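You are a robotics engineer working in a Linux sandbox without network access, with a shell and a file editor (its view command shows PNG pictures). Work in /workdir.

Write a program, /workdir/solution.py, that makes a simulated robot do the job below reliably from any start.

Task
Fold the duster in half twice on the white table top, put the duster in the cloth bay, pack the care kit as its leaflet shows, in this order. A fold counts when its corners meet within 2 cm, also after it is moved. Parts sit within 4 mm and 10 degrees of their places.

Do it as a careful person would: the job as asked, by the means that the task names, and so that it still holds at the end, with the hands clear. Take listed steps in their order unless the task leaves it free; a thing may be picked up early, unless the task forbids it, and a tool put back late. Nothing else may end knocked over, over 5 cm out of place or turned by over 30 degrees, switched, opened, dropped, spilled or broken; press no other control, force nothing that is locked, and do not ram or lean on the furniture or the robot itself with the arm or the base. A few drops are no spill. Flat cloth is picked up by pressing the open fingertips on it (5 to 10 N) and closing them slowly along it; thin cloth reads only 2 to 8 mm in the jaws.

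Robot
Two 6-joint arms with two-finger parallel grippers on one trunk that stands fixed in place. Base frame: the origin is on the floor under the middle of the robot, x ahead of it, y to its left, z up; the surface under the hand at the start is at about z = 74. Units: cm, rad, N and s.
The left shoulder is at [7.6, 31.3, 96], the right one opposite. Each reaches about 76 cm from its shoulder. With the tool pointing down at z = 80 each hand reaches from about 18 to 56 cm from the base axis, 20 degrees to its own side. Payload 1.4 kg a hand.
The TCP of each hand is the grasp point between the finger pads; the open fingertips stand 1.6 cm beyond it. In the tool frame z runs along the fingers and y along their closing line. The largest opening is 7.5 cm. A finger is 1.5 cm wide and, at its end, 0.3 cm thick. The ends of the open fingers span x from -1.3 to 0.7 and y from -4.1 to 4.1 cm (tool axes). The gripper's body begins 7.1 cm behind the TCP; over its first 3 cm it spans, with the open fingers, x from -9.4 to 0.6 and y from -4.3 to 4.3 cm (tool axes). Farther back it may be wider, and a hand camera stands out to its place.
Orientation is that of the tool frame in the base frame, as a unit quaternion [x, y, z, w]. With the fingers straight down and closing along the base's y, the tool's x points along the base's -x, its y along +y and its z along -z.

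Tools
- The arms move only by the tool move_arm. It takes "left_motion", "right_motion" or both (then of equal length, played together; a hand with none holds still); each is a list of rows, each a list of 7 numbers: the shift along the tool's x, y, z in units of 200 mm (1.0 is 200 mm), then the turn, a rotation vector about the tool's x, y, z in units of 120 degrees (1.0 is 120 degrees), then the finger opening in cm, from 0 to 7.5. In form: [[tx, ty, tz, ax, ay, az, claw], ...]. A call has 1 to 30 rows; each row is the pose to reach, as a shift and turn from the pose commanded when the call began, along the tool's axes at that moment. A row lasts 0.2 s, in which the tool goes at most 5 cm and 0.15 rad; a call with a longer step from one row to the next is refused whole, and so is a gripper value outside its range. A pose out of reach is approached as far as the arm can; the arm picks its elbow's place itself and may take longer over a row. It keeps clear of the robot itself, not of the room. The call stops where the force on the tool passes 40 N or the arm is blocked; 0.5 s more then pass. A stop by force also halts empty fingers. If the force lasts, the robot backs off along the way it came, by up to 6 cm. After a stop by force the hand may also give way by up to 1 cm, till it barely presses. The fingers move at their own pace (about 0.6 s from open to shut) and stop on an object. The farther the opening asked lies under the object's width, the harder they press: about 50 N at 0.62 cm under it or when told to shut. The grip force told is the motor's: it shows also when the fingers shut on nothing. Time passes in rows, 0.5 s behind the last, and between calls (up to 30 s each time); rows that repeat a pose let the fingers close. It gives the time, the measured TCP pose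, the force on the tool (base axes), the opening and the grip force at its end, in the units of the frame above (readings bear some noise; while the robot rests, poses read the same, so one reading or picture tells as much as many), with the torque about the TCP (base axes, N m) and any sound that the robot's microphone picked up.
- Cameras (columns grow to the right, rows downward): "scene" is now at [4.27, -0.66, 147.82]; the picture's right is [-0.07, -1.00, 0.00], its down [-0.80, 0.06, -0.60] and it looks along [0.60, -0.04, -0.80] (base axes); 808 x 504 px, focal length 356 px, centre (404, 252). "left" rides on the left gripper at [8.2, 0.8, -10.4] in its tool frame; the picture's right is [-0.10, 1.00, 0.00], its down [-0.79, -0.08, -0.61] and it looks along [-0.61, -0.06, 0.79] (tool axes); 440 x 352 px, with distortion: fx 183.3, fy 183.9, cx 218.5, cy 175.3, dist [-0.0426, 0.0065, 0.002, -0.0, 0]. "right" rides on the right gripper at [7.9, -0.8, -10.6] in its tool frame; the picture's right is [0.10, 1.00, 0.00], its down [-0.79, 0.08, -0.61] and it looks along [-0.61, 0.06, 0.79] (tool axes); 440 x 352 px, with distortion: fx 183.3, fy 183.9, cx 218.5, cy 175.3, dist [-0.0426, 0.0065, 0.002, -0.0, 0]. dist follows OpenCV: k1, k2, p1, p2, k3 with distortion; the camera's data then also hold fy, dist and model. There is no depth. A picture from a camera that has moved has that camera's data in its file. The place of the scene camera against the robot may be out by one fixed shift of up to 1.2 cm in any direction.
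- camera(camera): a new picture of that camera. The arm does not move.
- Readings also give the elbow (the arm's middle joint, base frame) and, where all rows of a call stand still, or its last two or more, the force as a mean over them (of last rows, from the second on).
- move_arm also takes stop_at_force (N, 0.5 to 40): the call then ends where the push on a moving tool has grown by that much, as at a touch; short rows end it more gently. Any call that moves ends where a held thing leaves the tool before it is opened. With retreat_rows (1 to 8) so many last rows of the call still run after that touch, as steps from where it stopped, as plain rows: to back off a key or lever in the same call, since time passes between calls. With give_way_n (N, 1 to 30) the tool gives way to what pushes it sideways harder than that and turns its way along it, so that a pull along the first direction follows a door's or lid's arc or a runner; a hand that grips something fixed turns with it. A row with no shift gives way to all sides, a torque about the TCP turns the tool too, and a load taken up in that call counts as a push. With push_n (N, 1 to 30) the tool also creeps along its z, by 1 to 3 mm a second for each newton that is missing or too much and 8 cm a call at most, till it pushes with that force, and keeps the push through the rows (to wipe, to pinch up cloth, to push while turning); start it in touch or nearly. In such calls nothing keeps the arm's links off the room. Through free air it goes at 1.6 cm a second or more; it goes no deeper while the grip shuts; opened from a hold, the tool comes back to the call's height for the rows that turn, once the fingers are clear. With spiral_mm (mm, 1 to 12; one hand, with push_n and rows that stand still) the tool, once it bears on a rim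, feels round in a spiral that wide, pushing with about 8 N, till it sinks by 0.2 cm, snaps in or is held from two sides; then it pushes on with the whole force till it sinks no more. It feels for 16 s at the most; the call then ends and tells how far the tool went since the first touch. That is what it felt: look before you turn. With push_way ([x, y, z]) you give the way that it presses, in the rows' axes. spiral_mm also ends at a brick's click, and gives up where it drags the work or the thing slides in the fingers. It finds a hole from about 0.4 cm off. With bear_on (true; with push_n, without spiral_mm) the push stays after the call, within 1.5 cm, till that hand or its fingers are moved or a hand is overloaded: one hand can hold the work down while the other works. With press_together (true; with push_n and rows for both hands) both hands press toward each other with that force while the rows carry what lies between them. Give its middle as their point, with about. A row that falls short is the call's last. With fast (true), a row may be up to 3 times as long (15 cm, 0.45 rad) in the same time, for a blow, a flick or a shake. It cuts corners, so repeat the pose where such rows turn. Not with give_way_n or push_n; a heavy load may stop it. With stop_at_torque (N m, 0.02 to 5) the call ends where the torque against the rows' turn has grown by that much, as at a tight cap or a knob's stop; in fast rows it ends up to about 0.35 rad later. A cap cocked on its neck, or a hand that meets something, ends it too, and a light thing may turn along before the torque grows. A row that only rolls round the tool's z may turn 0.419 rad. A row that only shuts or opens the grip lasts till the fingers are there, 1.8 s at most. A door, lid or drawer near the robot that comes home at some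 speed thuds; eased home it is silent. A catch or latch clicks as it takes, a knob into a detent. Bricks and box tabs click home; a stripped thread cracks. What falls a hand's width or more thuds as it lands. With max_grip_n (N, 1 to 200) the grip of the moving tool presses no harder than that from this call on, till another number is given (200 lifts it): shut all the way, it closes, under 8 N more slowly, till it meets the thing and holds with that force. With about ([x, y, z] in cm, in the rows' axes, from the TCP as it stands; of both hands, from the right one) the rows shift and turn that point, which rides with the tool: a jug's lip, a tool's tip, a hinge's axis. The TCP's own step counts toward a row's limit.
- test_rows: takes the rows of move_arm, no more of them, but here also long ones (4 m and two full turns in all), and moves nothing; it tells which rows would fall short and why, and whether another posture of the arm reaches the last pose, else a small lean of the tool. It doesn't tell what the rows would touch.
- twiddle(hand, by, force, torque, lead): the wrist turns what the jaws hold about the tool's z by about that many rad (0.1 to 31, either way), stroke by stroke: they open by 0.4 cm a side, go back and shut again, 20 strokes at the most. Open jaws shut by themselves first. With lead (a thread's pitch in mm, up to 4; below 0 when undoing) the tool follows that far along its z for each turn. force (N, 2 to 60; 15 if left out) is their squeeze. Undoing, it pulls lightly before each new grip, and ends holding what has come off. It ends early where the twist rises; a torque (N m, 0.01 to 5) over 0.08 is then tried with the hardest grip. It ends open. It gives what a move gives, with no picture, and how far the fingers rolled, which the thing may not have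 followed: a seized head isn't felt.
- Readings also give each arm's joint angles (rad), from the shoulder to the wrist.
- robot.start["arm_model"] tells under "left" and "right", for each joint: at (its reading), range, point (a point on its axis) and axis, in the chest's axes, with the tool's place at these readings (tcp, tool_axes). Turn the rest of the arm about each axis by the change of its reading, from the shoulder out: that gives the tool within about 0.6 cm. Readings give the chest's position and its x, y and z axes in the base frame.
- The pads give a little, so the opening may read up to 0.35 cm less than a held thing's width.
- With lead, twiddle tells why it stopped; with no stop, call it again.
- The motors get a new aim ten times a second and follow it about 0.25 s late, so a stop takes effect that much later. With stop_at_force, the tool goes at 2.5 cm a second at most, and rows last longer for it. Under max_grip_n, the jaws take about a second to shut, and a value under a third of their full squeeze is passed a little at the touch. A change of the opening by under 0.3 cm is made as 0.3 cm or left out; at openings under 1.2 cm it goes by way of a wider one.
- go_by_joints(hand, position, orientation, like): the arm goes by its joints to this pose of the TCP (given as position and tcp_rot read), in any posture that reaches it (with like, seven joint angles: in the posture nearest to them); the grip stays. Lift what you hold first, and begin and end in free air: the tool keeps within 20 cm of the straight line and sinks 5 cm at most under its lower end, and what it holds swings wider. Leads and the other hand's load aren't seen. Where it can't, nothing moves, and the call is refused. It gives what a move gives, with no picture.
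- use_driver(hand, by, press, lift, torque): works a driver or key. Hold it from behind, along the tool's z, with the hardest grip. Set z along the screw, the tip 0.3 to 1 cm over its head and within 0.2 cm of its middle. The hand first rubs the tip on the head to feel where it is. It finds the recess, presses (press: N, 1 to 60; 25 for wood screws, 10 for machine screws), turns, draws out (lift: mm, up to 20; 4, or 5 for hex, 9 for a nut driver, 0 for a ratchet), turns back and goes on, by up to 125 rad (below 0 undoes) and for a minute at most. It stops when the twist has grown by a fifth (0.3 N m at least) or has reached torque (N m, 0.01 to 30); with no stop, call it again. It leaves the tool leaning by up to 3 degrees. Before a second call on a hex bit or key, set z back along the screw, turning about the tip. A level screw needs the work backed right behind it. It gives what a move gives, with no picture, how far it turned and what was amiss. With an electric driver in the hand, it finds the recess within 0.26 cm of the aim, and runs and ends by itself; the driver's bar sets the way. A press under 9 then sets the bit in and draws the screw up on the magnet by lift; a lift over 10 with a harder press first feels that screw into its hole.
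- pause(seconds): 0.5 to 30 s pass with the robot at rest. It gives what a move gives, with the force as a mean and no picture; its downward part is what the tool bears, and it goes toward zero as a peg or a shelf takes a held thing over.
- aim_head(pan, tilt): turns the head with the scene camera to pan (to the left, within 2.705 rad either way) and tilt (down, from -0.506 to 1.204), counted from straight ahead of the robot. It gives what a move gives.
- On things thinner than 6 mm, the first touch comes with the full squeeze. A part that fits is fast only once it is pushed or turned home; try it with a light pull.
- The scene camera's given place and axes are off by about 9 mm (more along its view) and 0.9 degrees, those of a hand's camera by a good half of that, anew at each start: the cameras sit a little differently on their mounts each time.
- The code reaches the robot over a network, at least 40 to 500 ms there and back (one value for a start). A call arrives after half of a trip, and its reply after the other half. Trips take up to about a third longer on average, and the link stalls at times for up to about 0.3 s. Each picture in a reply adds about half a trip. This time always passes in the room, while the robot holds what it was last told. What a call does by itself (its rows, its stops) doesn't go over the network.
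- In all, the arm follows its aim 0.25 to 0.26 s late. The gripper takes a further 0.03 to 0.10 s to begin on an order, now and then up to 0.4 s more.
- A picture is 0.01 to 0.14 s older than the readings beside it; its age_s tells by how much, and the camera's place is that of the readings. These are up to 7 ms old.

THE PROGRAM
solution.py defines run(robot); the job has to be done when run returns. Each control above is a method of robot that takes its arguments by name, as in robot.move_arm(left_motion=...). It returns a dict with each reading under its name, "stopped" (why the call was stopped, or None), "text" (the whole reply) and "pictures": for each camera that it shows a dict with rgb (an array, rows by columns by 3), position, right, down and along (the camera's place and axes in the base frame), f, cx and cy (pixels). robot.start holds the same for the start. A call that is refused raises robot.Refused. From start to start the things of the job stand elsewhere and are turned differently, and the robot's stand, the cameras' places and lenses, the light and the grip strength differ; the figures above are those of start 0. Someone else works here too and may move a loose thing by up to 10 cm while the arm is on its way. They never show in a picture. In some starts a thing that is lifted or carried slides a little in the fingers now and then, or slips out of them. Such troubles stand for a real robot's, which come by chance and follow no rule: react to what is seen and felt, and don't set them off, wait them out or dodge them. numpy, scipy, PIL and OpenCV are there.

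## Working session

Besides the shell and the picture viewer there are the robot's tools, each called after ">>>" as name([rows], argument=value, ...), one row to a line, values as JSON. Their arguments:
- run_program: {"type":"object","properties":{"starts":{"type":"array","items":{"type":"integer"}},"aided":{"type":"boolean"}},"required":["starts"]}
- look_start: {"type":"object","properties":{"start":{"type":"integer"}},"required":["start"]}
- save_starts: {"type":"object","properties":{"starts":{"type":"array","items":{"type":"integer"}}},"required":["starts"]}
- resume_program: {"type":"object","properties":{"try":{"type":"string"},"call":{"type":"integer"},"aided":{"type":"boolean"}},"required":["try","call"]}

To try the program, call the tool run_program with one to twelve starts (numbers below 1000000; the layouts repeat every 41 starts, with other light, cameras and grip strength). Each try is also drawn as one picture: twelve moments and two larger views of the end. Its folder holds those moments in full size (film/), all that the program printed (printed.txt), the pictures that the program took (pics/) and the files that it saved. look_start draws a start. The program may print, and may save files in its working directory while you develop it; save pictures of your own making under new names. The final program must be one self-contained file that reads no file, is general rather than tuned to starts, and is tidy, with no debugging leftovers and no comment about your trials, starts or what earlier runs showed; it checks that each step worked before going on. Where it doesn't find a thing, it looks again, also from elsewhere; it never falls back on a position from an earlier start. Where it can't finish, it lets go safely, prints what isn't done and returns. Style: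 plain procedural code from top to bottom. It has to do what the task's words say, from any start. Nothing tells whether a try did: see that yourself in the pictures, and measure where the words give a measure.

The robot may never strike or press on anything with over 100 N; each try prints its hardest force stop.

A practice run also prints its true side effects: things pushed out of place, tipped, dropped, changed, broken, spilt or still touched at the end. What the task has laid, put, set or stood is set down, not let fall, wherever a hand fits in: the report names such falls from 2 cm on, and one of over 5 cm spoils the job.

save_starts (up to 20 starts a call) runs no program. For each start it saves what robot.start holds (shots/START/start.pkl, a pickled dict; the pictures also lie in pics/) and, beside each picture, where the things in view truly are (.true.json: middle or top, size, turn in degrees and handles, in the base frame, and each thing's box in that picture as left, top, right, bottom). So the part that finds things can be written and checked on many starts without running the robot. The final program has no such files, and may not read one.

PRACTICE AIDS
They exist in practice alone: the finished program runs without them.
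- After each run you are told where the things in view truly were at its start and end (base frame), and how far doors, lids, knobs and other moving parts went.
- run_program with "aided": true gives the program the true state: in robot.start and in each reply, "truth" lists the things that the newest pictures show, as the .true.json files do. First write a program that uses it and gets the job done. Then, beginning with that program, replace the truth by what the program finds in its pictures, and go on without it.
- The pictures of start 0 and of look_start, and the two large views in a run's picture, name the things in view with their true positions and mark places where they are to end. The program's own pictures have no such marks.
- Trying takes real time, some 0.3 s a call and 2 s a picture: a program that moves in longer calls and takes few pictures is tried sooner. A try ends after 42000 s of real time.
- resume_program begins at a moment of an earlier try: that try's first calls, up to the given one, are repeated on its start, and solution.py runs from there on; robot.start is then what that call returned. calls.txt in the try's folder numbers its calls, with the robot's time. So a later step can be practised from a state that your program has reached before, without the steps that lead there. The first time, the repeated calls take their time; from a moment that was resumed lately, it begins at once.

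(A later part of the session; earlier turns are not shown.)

```bash
cd /workdir; ls runs | tail -20; grep -E "EDGE|HOLD|taut|LOST|RELEASE|LOW|OPEN|corner |pinch" runs/050_start*/log.txt | cut -c1-220 | head -200
```

```text
042_start9
043_start21
044_start21
045_start21
046_start21
047_start21
048_start21
049_start21
050_start0
050_start11
050_start12
050_start14
050_start2
050_start20
050_start3
050_start4
050_start5
050_start6
050_start8
050_start9
runs/050_start0/log.txt: 161.3 HOLD 13.6 3
runs/050_start0/log.txt: 178.4    pinch left [42.06  8.39] down [0.21 0.06 0.99] got [-0.03 -0.05 -0.02] gap 0.23 (3, array([-1.6,  1.3]))
runs/050_start0/log.txt: 194.0    pinch right [45.73 -7.83] down [ 0.28 -0.1   1.04] got [0.17 0.06 0.08] gap 0.31 (1, array([ 4.1, -1. ]))
runs/050_start0/log.txt: 200.8 taut at 21.9 0.23 0.31 [(3, array([16.4, -0.5])), (2, array([17.3,  6.6]))] ([[39.6, -2.8, 74.1], [48.6, -9.6, 74.1], [40.4, -4.8, 78.1], [39.5, 9.9, 76.4]], 0.21, 81.5)
runs/050_start0/log.txt: 217.0 HOLD 14.5 3
runs/050_start0/log.txt: 226.1 LOST 5.19 2.96
runs/050_start0/log.txt: 235.7 HOLD 12.2 3
runs/050_start0/log.txt: 244.8 LOST 5.19 2.96
runs/050_start0/log.txt: 254.6 HOLD 11.7 3
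runs/050_start0/log.txt: 263.7 LOST 5.19 2.96
runs/050_start0/log.txt: 273.4 HOLD 20.7 3
runs/050_start0/log.txt: 282.4 LOST 5.19 2.96
runs/050_start0/log.txt: 292.0 HOLD 21.2 3
runs/050_start0/log.txt: 301.2 LOST 5.19 2.96
runs/050_start0/log.txt: 310.9 HOLD 7.5 3
runs/050_start0/log.txt: 333.4    pinch left [55.63  8.7 ] down [0.11 0.01 0.73] got [0.27 0.4  0.26] gap 0.82 (3, array([-2.4,  2.2]))
runs/050_start0/log.txt: 340.0 LOST 0.82 5.19
runs/050_start0/log.txt: 378.1    pinch right [49.37 -1.58] down [ 0.22 -0.24  1.39] got [0.02 0.25 0.1 ] gap 0.2 (2, array([-1.8, -0.9]))
runs/050_start0/log.txt: 396.3 HOLD 31.5 3
runs/050_start0/log.txt: 412.7    pinch left [33.81  9.96] down [ 0.2  -0.01  0.85] got [-0.33 -0.22  0.05] gap 0.2 (0, array([-1.1,  2.6]))
runs/050_start0/log.txt: 434.2    pinch right [ 41.37 -16.2 ] down [ 0.57 -0.09  1.46] got [ 0.7  -0.13  0.1 ] gap 0.23 (2, array([-3.3, -3.9]))
runs/050_start0/log.txt: 441.2 taut at 33.4 0.2 0.23 [(0, array([ 8.4, -3.7])), (2, array([14.4, -3.8]))] ([[31.4, 12.6, 78.4], [44.3, -4.7, 74.1], [37.5, -20.8, 74.9], [31.0, 4.7, 77.9]], 0.35, 78.5)
runs/050_start0/log.txt: 457.3 HOLD 48.7 5
runs/050_start0/log.txt: 473.7    pinch left [38.14 -3.43] down [ 0.33 -0.05  1.33] got [0.6  0.34 0.19] gap 0.2 (1, array([-3.1, -1.3]))
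runs/050_start0/log.txt: 484.4 LOST 0.2 5.23
runs/050_start0/log.txt: 506.6 HOLD 31.7 5
runs/050_start0/log.txt: 523.2    pinch left [42.24 -6.95] down [ 0.31 -0.46  1.91] got [ 0.99 -0.94  0.24] gap 0.2 (3, array([-0.5,  3.9]))
runs/050_start0/log.txt: 534.3 LOST 0.2 5.23
runs/050_start0/log.txt: 555.7 HOLD 58.5 3
runs/050_start0/log.txt: 579.6    pinch left [39.18  2.93] down [ 0.35 -0.31  1.43] got [ 0.19 -0.77  0.19] gap 0.2 (3, array([ 0.7, -4.7]))
runs/050_start0/log.txt: 603.6    pinch right [ 50.07 -16.78] down [0.1  0.19 0.87] got [-0.08  0.09  0.02] gap 0.2 (2, array([ 3.6, -1.5]))
runs/050_start0/log.txt: 610.7 taut at 26.9 0.2 0.2 [(1, array([ 10.1, -16.9])), (1, array([10., 10.]))] ([[45.9, 16.8, 74.1], [33.1, -3.7, 74.3], [52.2, -18.6, 74.1], [40.0, -2.4, 74.1]], 0.41, 78.1)
runs/050_start11/log.txt: 187.1 HOLD 13.7 3
runs/050_start11/log.txt: 195.9 LOST 5.22 7.5
runs/050_start11/log.txt: 205.4 HOLD 15.7 3
runs/050_start11/log.txt: 212.9 LOST 5.22 7.5
runs/050_start11/log.txt: 222.4 HOLD 14.6 3
runs/050_start11/log.txt: 231.2 LOST 5.22 7.5
runs/050_start11/log.txt: 240.7 HOLD 16.5 3
runs/050_start11/log.txt: 263.2    pinch left [51.33 -2.5 ] down [-0.   0.   0.8] got [-0.16 -0.71  0.09] gap 0.21 (3, array([-3.1,  3.7]))
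runs/050_start11/log.txt: 280.5    pinch right [ 50.76 -17.2 ] down [0.13 0.02 1.22] got [1.1  0.26 0.23] gap 0.21 (2, array([-3.8,  1.4]))
runs/050_start11/log.txt: 288.6 taut at 22.6 0.21 0.21 [(3, array([25.9, -3.5])), (2, array([22.9,  2.6]))] ([[48.0, -13.6, 74.1], [55.7, -19.1, 74.1], [47.1, -15.9, 77.8], [49.9, 0.6, 74.1]], 0.2, 80.1)
runs/050_start11/log.txt: 309.4 HOLD 45.1 5
runs/050_start11/log.txt: 330.0    pinch left [50.92  4.23] down [0.43 0.38 1.61] got [ 1.04 -0.13 -0.03] gap 0.21 (3, array([-0.7,  4. ]))
runs/050_start11/log.txt: 346.7    pinch right [ 44.12 -14.93] down [0.73 0.28 1.71] got [0.26 0.27 0.22] gap 0.0 (0, array([-3.3, -1.5]))
runs/050_start11/log.txt: 356.1    pinch right [ 44.12 -14.93] down [0.53 0.13 1.45] got [0.23 0.33 0.22] gap 0.15 (0, array([-3. , -0.9]))
runs/050_start11/log.txt: 362.6 taut at 23.6 0.21 0.15 [(3, array([26.1,  2.7])), (0, array([17.6,  3. ]))] ([[41.8, -15.8, 74.1], [58.8, -20.2, 74.1], [50.7, -6.8, 74.2], [50.5, 7.6, 74.1]], 0.42, 78.4)
runs/050_start11/log.txt: 392.8 EDGE after 8 [(2, array([-0.3,  0. ])), (1, array([-0. , -0.3]))]
runs/050_start11/log.txt: 409.8 corner left 0.82 [35.7  11.56] [-0.4  0.1] 0.06 (2, array([ 0.1, -0.1]))
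runs/050_start11/log.txt: 409.8 corner right 0.81 [ 31.09 -16.61] [-0.4 -0.1] 0.00 (1, array([ 0.4, -0.2]))
runs/050_start11/log.txt: 418.4    pinch left [36.34  9.09] down [ 0.09 -0.19  0.95] got [ 2.09 -0.67 -0.03] gap 0.18 (2, array([-2.7,  2.8]))
runs/050_start11/log.txt: 418.4    pinch right [ 32.47 -14.58] down [ 0.6  -0.02  1.18] got [ 2.47 -0.32  0.21] gap 0.21 (1, array([-3.7, -1.8]))
runs/050_start11/log.txt: 426.2 LOW 2 {'left': array([51.73,  4.71, 75.26]), 'right': array([ 51.75, -18.95,  75.12])} [0.0, -0.0] ([[27.7, -21.9, 74.2], [53.0, -21.0, 75.1], [52.4, 7.5, 75.3], [27.2, 7.5, 74.9]], 0.89, 
runs/050_start11/log.txt: 428.9 OPEN ([[28.2, -22.2, 74.2], [55.8, -21.1, 75.8], [54.9, 7.6, 75.9], [27.3, 7.2, 74.9]], 0.97, 76.0)
runs/050_start11/log.txt: 432.3 RELEASE 2 corner-tip [array([2.9, 2.8, 1.4]), array([ 3.3, -2.1,  1.5])] [28.2, 28.6, 28.6, 29.4, 40.7, 40.5] (0.99, 75.7)
runs/050_start11/log.txt: 441.2 EDGE after 0 [(3, array([-0.5,  0. ])), (0, array([-0. , -0.5]))]
runs/050_start11/log.txt: 461.8 corner left 0.81 [26.55  7.06] [-0.5  0.2] 0.00 (3, array([ 0. , -0.2]))
runs/050_start11/log.txt: 461.8 corner right 0.73 [ 26.96 -21.8 ] [-0.6  0. ] 0.00 (0, array([ 0.6, -0.5]))
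runs/050_start11/log.txt: 470.3    pinch left [27.43  4.84] down [-0.   -0.14  0.84] got [ 1.92 -0.35  0.04] gap 0.15 (3, array([-3.1,  2. ]))
runs/050_start11/log.txt: 470.3    pinch right [ 27.69 -19.35] down [ 0.13 -0.1   0.76] got [2.05 0.04 0.23] gap 0.18 (0, array([-2.7, -2.9]))
runs/050_start11/log.txt: 477.7 LOW 3 {'left': array([52. ,  4.7, 77.8]), 'right': array([ 51.67, -18.87,  77.42])} [0.0, -0.0] ([[52.9, -21.4, 77.1], [31.5, -22.6, 74.1], [30.0, 6.6, 74.1], [52.6, 6.1, 79.9]], 0.81, 79.
runs/050_start11/log.txt: 480.2 OPEN ([[51.6, -21.7, 74.1], [31.5, -22.6, 74.1], [30.0, 6.6, 74.1], [51.1, 5.8, 77.8]], 0.82, 77.8)
runs/050_start11/log.txt: 482.4 RELEASE 3 corner-tip [array([-2.1,  1. ,  3.8]), array([-1.3, -2.9,  0.1])] [20.1, 29.2, 21.4, 27.8, 35.6, 34.7] (0.82, 77.8)
runs/050_start11/log.txt: 491.1 EDGE after 0 [(2, array([1.4, 0.1])), (1, array([1.4, 0.1]))]
runs/050_start11/log.txt: 510.9 corner left 0.82 [27.32  6.39] [-0.2  0.1] 0.00 (2, array([1.6, 0. ]))
runs/050_start11/log.txt: 510.9 corner right 0.82 [ 28.85 -22.82] [-0.4  0. ] -0.06 (1, array([1.8, 0.1]))
runs/050_start11/log.txt: 519.5    pinch left [28.65  4.18] down [ 0.62 -0.09  1.18] got [ 3.06 -0.28  0.08] gap 0.21 (2, array([-2.7,  2.2]))
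runs/050_start11/log.txt: 519.5    pinch right [ 29.84 -20.41] down [ 0.29 -0.11  0.99] got [ 2.43 -0.09  0.2 ] gap 0.3 (1, array([-1.9, -2.2]))
runs/050_start11/log.txt: 526.8 LOW 4 {'left': array([51.46,  5.02, 75.32]), 'right': array([ 51.72, -19.02,  75.44])} [0.0, -0.0] ([[31.0, -22.5, 74.1], [53.0, -19.6, 75.0], [52.2, 5.8, 75.1], [30.4, 7.0, 74.7]], 0.77, 
runs/050_start11/log.txt: 529.4 OPEN ([[31.0, -22.4, 74.1], [53.0, -20.4, 74.2], [51.8, 6.9, 74.1], [30.4, 7.0, 74.6]], 0.81, 76.6)
runs/050_start11/log.txt: 534.2 RELEASE 4 corner-tip [array([1. , 1.9, 1. ]), array([ 1.3, -2.4,  1. ])] [23.3, 28.3, 23.3, 29.4, 37.2, 37.0] (0.86, 75.7)
runs/050_start11/log.txt: 544.2 EDGE after 0 [(3, array([-0.6, -0.2])), (0, array([-0.1, -0.4]))]
runs/050_start11/log.txt: 561.9 corner left 0.81 [29.74  7.05] [-0.4  0.2] 0.00 (3, array([-0.2, -0.4]))
runs/050_start11/log.txt: 561.9 corner right 0.81 [ 29.9  -22.08] [-0.4 -0.1] 0.00 (0, array([ 0.3, -0.3]))
runs/050_start11/log.txt: 570.0    pinch left [30.72  4.85] down [0.09 0.28 1.13] got [ 2.1  -0.03  0.02] gap 0.18 (3, array([-3.7,  1.9]))
runs/050_start11/log.txt: 570.0    pinch right [ 30.85 -19.75] down [ 0.32 -0.21  0.95] got [ 2.24 -0.11  0.19] gap 0.18 (0, array([-3.4, -2.7]))
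runs/050_start11/log.txt: 577.3 LOW 5 {'left': array([51.61,  5.21, 76.2 ]), 'right': array([ 51.53, -18.97,  75.89])} [0.0, -0.0] ([[52.8, -20.9, 75.4], [29.0, -18.3, 74.1], [28.9, 9.0, 74.1], [52.3, 7.1, 78.4]], 0.86, 
runs/050_start11/log.txt: 580.1 OPEN ([[50.7, -20.7, 74.1], [29.2, -18.2, 74.1], [28.9, 9.1, 74.1], [49.7, 5.7, 78.8]], 0.85, 78.8)
runs/050_start11/log.txt: 585.4 RELEASE 5 corner-tip [array([-1.6,  2.3,  2.8]), array([-1.4, -1.6,  0.3])] [22.1, 27.3, 22.6, 28.2, 37.1, 34.0] (0.89, 76.8)
runs/050_start11/log.txt: 594.4 HOLD 37.7 5
runs/050_start11/log.txt: 616.9    pinch left [30.02  6.  ] down [0.18 0.34 1.12] got [-0.05  0.41  0.03] gap 0.0 (2, array([-1.8,  1.9]))
runs/050_start11/log.txt: 629.1    pinch left [30.02  6.  ] down [ 0.41 -0.3   1.18] got [ 1.23 -0.93  0.03] gap 0.21 (2, array([-2.6,  3.6]))
runs/050_start11/log.txt: 646.2    pinch right [ 29.2  -16.51] down [-0.07 -0.23  0.81] got [ 0.9  -0.03  0.19] gap 0.18 (1, array([-1.6,  1.8]))
runs/050_start11/log.txt: 651.2 taut at 24.4 0.21 0.18 [(2, array([9.9, 0.9])), (1, array([4.2, 4.1]))] ([[50.2, -19.5, 74.3], [28.4, -15.2, 74.1], [34.3, 6.0, 78.6], [50.0, 8.4, 77.0]], 0.74, 80.5)
runs/050_start12/log.txt: 205.3 HOLD 17.6 3
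runs/050_start12/log.txt: 235.7    pinch left [39.82 -3.54] down [0.33 0.06 1.07] got [ 0.99 -0.42  0.39] gap 0.32 (3, array([-2. ,  0.4]))
runs/050_start12/log.txt: 254.6    pinch right [ 43.61 -20.11] down [ 0.16 -0.17  0.98] got [-0.08 -0.15 -0.18] gap 0.27 (1, array([ 4.1, -2. ]))
runs/050_start12/log.txt: 263.8 taut at 24.5 0.32 0.25 [(3, array([14., -6.])), (2, array([12.3,  7.2]))] ([[37.5, -16.2, 74.1], [45.9, -22.7, 74.1], [34.6, -12.6, 74.1], [36.3, -1.3, 75.6]], 0.22, 79.6)
runs/050_start12/log.txt: 281.0 HOLD 15.4 3
runs/050_start12/log.txt: 300.0    pinch left [49.09 -4.48] down [ 0.28 -0.53  1.97] got [ 0.95 -0.61  0.48] gap 0.2 (2, array([-2.1,  1. ]))
runs/050_start12/log.txt: 310.7 LOST 0.2 5.17
runs/050_start12/log.txt: 330.8 HOLD 16.5 3
runs/050_start12/log.txt: 351.2    pinch left [47.66 -3.81] down [-0.02 -0.59  1.79] got [ 0.38 -0.6   0.44] gap 0.2 (2, array([-2.1, -0. ]))
runs/050_start12/log.txt: 360.8 LOST 0.2 5.17
runs/050_start12/log.txt: 380.6 HOLD 16.2 3
runs/050_start12/log.txt: 404.9    pinch left [46.3  -4.29] down [ 0.21 -0.47  1.89] got [ 0.68 -0.45  0.42] gap 0.2 (2, array([-2.5, -0.2]))
runs/050_start12/log.txt: 415.9 LOST 0.2 5.17
runs/050_start12/log.txt: 436.0 HOLD 21.8 3
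runs/050_start12/log.txt: 459.2    pinch left [45.82 -4.31] down [ 0.09 -0.46  1.57] got [ 0.53 -0.31  0.41] gap 0.2 (2, array([-2.5, -0.5]))
runs/050_start12/log.txt: 468.7 LOST 0.2 5.17
runs/050_start12/log.txt: 492.7 HOLD 16.3 3
runs/050_start12/log.txt: 512.6    pinch left [44.86 -5.32] down [ 0.28 -0.55  1.76] got [ 0.56 -0.31  0.39] gap 0.2 (2, array([-2.4, -1. ]))
runs/050_start12/log.txt: 521.6 LOST 0.2 5.17
runs/050_start12/log.txt: 540.6 HOLD 30.3 5
runs/050_start12/log.txt: 573.0    pinch left [54.26  3.6 ] down [ 0.52 -0.47  1.77] got [ 0.85 -1.04  0.4 ] gap 0.22 (3, array([-1.6,  3.5]))
runs/050_start12/log.txt: 590.8    pinch right [44.84 -6.53] down [-0.09 -0.38  1.27] got [ 0.49 -0.21 -0.13] gap 0.0 (2, array([-2.3,  2. ]))
runs/050_start12/log.txt: 617.6    pinch right [44.84 -6.53] down [0.3  0.26 1.42] got [ 1.42  0.72 -0.11] gap 0.23 (2, array([-2.1,  0.4]))
runs/050_start12/log.txt: 623.2 taut at 14.1 0.22 0.23 [(2, array([19.8, -6.3])), (2, array([19.6,  7.8]))] ([[47.5, -16.0, 74.1], [58.2, -20.7, 74.2], [41.9, -6.6, 74.1], [52.6, 7.2, 74.1]], 0.33, 78.2)
runs/050_start14/log.txt:  94.2 HOLD 12.5 3
runs/050_start14/log.txt: 115.6    pinch left [35.27 12.88] down [0.17 0.1  0.84] got [ 0.14 -0.16 -0.29] gap 0.22 (3, array([-1.7,  1.9]))
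runs/050_start14/log.txt: 138.4    pinch right [33.83 -2.47] down [0.28 0.06 0.69] got [ 1.25  0.3  -0.13] gap 0.48 (1, array([ 3.9, -3. ]))
runs/050_start14/log.txt: 144.5 taut at 21.4 0.22 0.3 [(3, array([10.5,  4.1])), (2, array([ 7. , 10.9]))] ([[30.9, 1.5, 74.1], [37.4, -6.8, 74.1], [30.1, 0.1, 74.9], [33.3, 14.6, 74.8]], 0.19, 80.3)
runs/050_start14/log.txt: 159.7 HOLD 31.6 5
runs/050_start14/log.txt: 187.2    pinch left [56.12  9.56] down [ 0.44 -0.05  1.76] got [ 0.65 -0.67 -0.37] gap 0.22 (3, array([-2. ,  4.2]))
runs/050_start14/log.txt: 194.1 LOST 0.22 5.25
runs/050_start14/log.txt: 212.3 HOLD 28.9 5
runs/050_start14/log.txt: 220.8 LOST 5.18 3.03
runs/050_start14/log.txt: 230.4 HOLD 30.3 5
runs/050_start14/log.txt: 239.0 LOST 5.18 3.03
runs/050_start14/log.txt: 248.3 HOLD 33.4 5
runs/050_start14/log.txt: 256.7 LOST 5.18 3.03
runs/050_start14/log.txt: 266.1 HOLD 22.2 5
runs/050_start14/log.txt: 274.6 LOST 5.18 3.03
runs/050_start14/log.txt: 283.9 HOLD 18.6 5
runs/050_start14/log.txt: 292.3 LOST 5.18 3.03
runs/050_start14/log.txt: 301.6 HOLD 29.2 5
runs/050_start14/log.txt: 310.4 LOST 5.18 3.03
runs/050_start14/log.txt: 319.7 HOLD 22.0 3
runs/050_start14/log.txt: 338.7    pinch left [56.74  9.87] down [ 0.24 -0.17  0.8 ] got [ 0.79 -0.13 -0.27] gap 0.22 (3, array([-1.8,  3.5]))
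runs/050_start14/log.txt: 344.3 LOST 0.22 5.25
runs/050_start14/log.txt: 362.8 HOLD 20.4 3
runs/050_start14/log.txt: 385.6    pinch left [56.94  9.53] down [0.12 0.01 1.07] got [ 0.36  0.29 -0.21] gap 0.22 (3, array([-1.3,  3.9]))
runs/050_start14/log.txt: 391.5 LOST 0.22 5.25
runs/050_start14/log.txt: 427.3    pinch left [56.64 10.11] down [0.18 0.11 1.32] got [-0.14  0.09 -0.52] gap 0.37 (3, array([-0.5,  3.1]))
runs/050_start14/log.txt: 445.2 HOLD 51.1 3
runs/050_start14/log.txt: 461.3    pinch left [40.37 13.86] down [ 0.38 -0.13  1.3 ] got [ 1.32 -0.76 -0.1 ] gap 0.22 (3, array([-2.8,  5.4]))
runs/050_start14/log.txt: 483.0    pinch right [45.2  -0.55] down [ 0.19 -0.34  1.34] got [-0.17 -0.55 -0.19] gap 0.59 (1, array([-2.7, -0.9]))
runs/050_start14/log.txt: 489.4 taut at 20.7 0.22 0.18 [(2, array([ 6.8, -2.3])), (0, array([12.8,  7.3]))] ([[35.5, -3.2, 74.7], [41.3, -3.0, 76.3], [29.8, 7.9, 74.1], [40.2, 22.1, 74.1]], 0.31, 78.2)
runs/050_start14/log.txt: 504.9 HOLD 36.9 3
runs/050_start14/log.txt: 518.0    pinch left [40.6   7.86] down [ 0.59 -0.25  1.49] got [ 0.69  0.01 -0.27] gap 0.18 (0, array([-2.5,  1.2]))
runs/050_start14/log.txt: 544.9    pinch right [50.72 -8.86] down [0.53 0.07 1.99] got [-0.37 -0.43 -0.35] gap 0.22 (1, array([-1.1,  2.1]))
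runs/050_start14/log.txt: 551.1 taut at 21.0 0.18 0.22 [(0, array([15. , -0.7])), (0, array([15.2, 20.2]))] ([[38.1, 9.8, 78.2], [48.9, -7.7, 74.7], [47.5, 5.5, 74.4], [47.4, 15.3, 74.2]], 0.38, 78.7)
runs/050_start2/log.txt:  88.0 HOLD 15.4 3
runs/050_start2/log.txt: 108.4    pinch left [46.56  3.17] down [ 0.12 -0.03  1.15] got [ 0.75 -0.3  -0.04] gap 0.22 (3, array([-1. ,  1.6]))
runs/050_start2/log.txt: 123.8    pinch right [ 44.36 -14.29] down [ 0.18 -0.06  0.83] got [-0.26 -0.17 -0.07] gap 0.2 (1, array([ 1.5, -2.3]))
runs/050_start2/log.txt: 132.5 taut at 33.2 0.22 0.2 [(3, array([15.7, -5.6])), (1, array([16.6,  5.2]))] ([[39.2, -7.2, 74.1], [44.9, -16.8, 74.9], [38.9, -5.1, 77.7], [43.8, 5.6, 76.1]], 0.22, 79.9)
runs/050_start2/log.txt: 147.9 HOLD 40.4 5
runs/050_start2/log.txt: 166.9    pinch left [40.26 -4.97] down [ 0.5  -0.64  1.66] got [ 1.1  -0.57  0.13] gap 0.2 (2, array([ 0. , -0.1]))
runs/050_start2/log.txt: 184.3    pinch right [ 55.8  -19.74] down [0.4  0.31 1.51] got [ 0.25 -0.01 -0.06] gap 0.18 (1, array([-0.1, -3.6]))
runs/050_start2/log.txt: 190.0 taut at 23.8 0.2 0.18 [(0, array([10. , -9.5])), (2, array([10.9, 12.1]))] ([[38.3, -3.2, 76.2], [54.9, -23.1, 75.8], [39.0, -5.3, 74.1], [52.3, 14.2, 74.1]], 0.48, 77.3)
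runs/050_start2/log.txt: 205.8 EDGE after 2 [(3, array([-0.4,  0. ])), (2, array([-0. , -0.4]))]
runs/050_start2/log.txt: 225.0 corner left 0.82 [37.77  4.15] [0. 0.] 0.06 (3, array([-0.4,  0. ]))
runs/050_start2/log.txt: 225.0 corner right 0.82 [ 46.39 -23.3 ] [ 0.  -0.2] 0.00 (2, array([-0. , -0.2]))
runs/050_start2/log.txt: 231.9    pinch left [39.66  2.11] down [ 0.32 -0.74  1.92] got [ 2.3  -0.43 -0.04] gap 0.2 (3, array([-4. ,  1.8]))
runs/050_start2/log.txt: 231.9    pinch right [ 46.25 -20.72] down [ 0.37 -0.01  1.37] got [ 2.06  1.04 -0.13] gap 0.2 (2, array([-1.3, -3.9]))
runs/050_start2/log.txt: 239.6 LOW 0 {'left': array([56.96,  6.09, 76.19]), 'right': array([ 56.75, -16.76,  75.83])} [0.16, -0.0] ([[31.5, 10.0, 74.1], [31.9, -19.7, 74.1], [56.8, -18.6, 75.7], [56.3, 7.9, 77.0]], 0.86,
runs/050_start2/log.txt: 241.3 OPEN ([[31.5, 10.0, 74.1], [31.9, -19.7, 74.1], [54.3, -19.0, 74.3], [54.7, 9.2, 75.4]], 0.87, 75.9)
runs/050_start2/log.txt: 242.9 RELEASE 0 corner-tip [array([-2.3,  2.9,  1.4]), array([-2.5, -2.5,  0.3])] [29.7, 22.4, 28.2, 23.3, 36.9, 36.8] (0.87, 75.9)
runs/050_start2/log.txt: 250.9 EDGE after 0 [(0, array([-0.2,  0.1])), (1, array([-0.1, -0.2]))]
runs/050_start2/log.txt: 265.8 corner left 0.78 [31.67  9.72] [-0.3  0.1] 0.06 (0, array([ 0.1, -0. ]))
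runs/050_start2/log.txt: 265.8 corner right 0.63 [ 32.01 -19.69] [0.1 0.7] 0.12 (1, array([-0.2, -0.9]))
runs/050_start2/log.txt: 272.7    pinch left [32.83  7.46] down [ 0.58 -0.14  1.48] got [ 2.75 -0.35 -0.08] gap 0.2 (0, array([-3.7,  2.1]))
runs/050_start2/log.txt: 272.7    pinch right [ 32.92 -16.34] down [0.52 0.3  1.51] got [ 2.28  0.98 -0.05] gap 0.2 (1, array([-3.3, -4.5]))
runs/050_start2/log.txt: 279.7 LOW 1 {'left': array([56.97,  6.08, 75.8 ]), 'right': array([ 56.85, -16.86,  75.44])} [0.16, -0.0] ([[56.5, 7.2, 76.7], [56.5, -19.3, 76.6], [33.8, -21.6, 74.1], [33.6, 7.8, 74.2]], 0.82, 
runs/050_start2/log.txt: 281.7 OPEN ([[54.0, 7.8, 75.1], [53.6, -19.2, 75.4], [33.8, -21.6, 74.1], [33.6, 7.8, 74.2]], 0.82, 76.8)
runs/050_start2/log.txt: 285.7 RELEASE 1 corner-tip [array([-1.4,  2.3,  0.2]), array([ 4.3, -2.8,  1.9])] [28.6, 25.7, 29.4, 22.2, 37.1, 38.0] (0.86, 75.9)
runs/050_start2/log.txt: 294.5 EDGE after 0 [(3, array([-0.2,  0.5])), (2, array([-0.2, -0.3]))]
runs/050_start2/log.txt: 310.9 corner left 0.75 [33.72  5.8 ] [-0.3  0.3] 0.00 (3, array([0.1, 0.2]))
runs/050_start2/log.txt: 310.9 corner right 0.82 [ 35.99 -22.76] [-0.2 -0.2] 0.00 (2, array([-0. , -0.1]))
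runs/050_start2/log.txt: 317.9    pinch left [35.17  3.95] down [0.45 0.12 1.15] got [ 2.36  0.25 -0.05] gap 0.17 (3, array([-4. ,  1.6]))
runs/050_start2/log.txt: 317.9    pinch right [ 37.01 -20.46] down [ 0.23 -0.14  1.1 ] got [ 2.17  0.11 -0.07] gap 0.2 (2, array([-3.3, -2.6]))
runs/050_start2/log.txt: 325.3 LOW 2 {'left': array([56.6 ,  6.4 , 75.74]), 'right': array([ 56.68, -17.47,  75.01])} [0.16, -0.0] ([[31.0, 9.8, 74.1], [31.0, -19.6, 74.1], [56.8, -19.3, 74.9], [56.2, 7.5, 76.8]], 0.88, 
runs/050_start2/log.txt: 327.3 OPEN ([[31.0, 9.8, 74.1], [31.0, -19.6, 74.1], [56.4, -19.4, 74.4], [56.2, 7.5, 76.4]], 0.88, 77.1)
runs/050_start2/log.txt: 330.7 RELEASE 2 corner-tip [array([2.6, 2.9, 0.9]), array([-2. , -2.2,  0.2])] [29.3, 22.8, 29.4, 22.8, 37.2, 37.1] (0.88, 75.7)
runs/050_start2/log.txt: 341.6 EDGE after 0 [(0, array([-0.1,  0.2])), (1, array([-0.3, -0.3]))]
runs/050_start2/log.txt: 349.5 LOST 5.15 5.17
runs/050_start2/log.txt: 364.2 EDGE after 1 [(0, array([-0.1,  0.2])), (1, array([-0.3, -0.3]))]
runs/050_start2/log.txt: 373.6 LOST 5.15 5.17
runs/050_start2/log.txt: 388.4 EDGE after 2 [(0, array([-0.1,  0.2])), (1, array([-0.3, -0.3]))]
runs/050_start2/log.txt: 397.8 LOST 5.15 5.17
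runs/050_start2/log.txt: 412.7 EDGE after 3 [(0, array([0. , 0.3])), (1, array([-0.3, -0.3]))]
runs/050_start2/log.txt: 422.1 LOST 5.15 5.17
runs/050_start2/log.txt: 436.6 EDGE after 4 [(0, array([-0.1,  0.2])), (1, array([-0.3, -0.3]))]
runs/050_start2/log.txt: 446.0 LOST 5.15 5.17
runs/050_start2/log.txt: 461.1 EDGE after 5 [(0, array([0. , 0.3])), (1, array([-0.2, -0.3]))]
runs/050_start2/log.txt: 470.5 LOST 5.15 5.17
runs/050_start2/log.txt: 484.7 EDGE after 6 [(0, array([-0.1,  0.2])), (1, array([-0.2, -0.3]))]
runs/050_start2/log.txt: 494.2 LOST 5.15 5.17
runs/050_start2/log.txt: 513.2 EDGE after 7 [(0, array([-0.1,  0.2])), (1, array([-0.3, -0.3]))]
runs/050_start2/log.txt: 522.7 LOST 5.15 5.17
runs/050_start20/log.txt:  80.1 HOLD 13.2 3
runs/050_start20/log.txt: 100.8    pinch left [61.38 17.  ] down [ 0.17 -0.17  1.12] got [0.63 0.11 0.29] gap 0.25 (3, array([-0.1,  2.6]))
runs/050_start20/log.txt: 106.2 LOST 0.25 5.2
runs/050_start20/log.txt: 126.3 HOLD 13.8 3
runs/050_start20/log.txt: 143.7    pinch left [57.82 15.58] down [-0.04  0.01  1.28] got [-0.11 -0.08  0.05] gap 0.35 (3, array([3.4, 4. ]))
runs/050_start20/log.txt: 166.5    pinch right [52.15 -0.78] down [0.03 0.17 0.9 ] got [0.1  0.46 0.11] gap 0.0 (1, array([-0. , -1.7]))
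runs/050_start20/log.txt: 180.7    pinch right [52.15 -0.78] down [0.64 0.27 1.83] got [ 0.35  0.34 -0.01] gap 0.18 (1, array([ 1.3, -2.2]))
runs/050_start20/log.txt: 190.3 taut at 29.7 0.35 0.18 [(2, array([ 21.5, -10.5])), (1, array([25. ,  7.1]))] ([[50.0, 8.6, 74.1], [53.0, -3.2, 74.1], [49.8, 8.8, 76.3], [57.5, 19.5, 74.1]], 0.19, 78.8)
runs/050_start20/log.txt: 206.8 HOLD 42.4 5
runs/050_start20/log.txt: 230.9    pinch left [59.96 20.52] down [ 0.27 -0.03  1.68] got [1.01 0.59 0.25] gap 1.08 (3, array([1.4, 3. ]))
```

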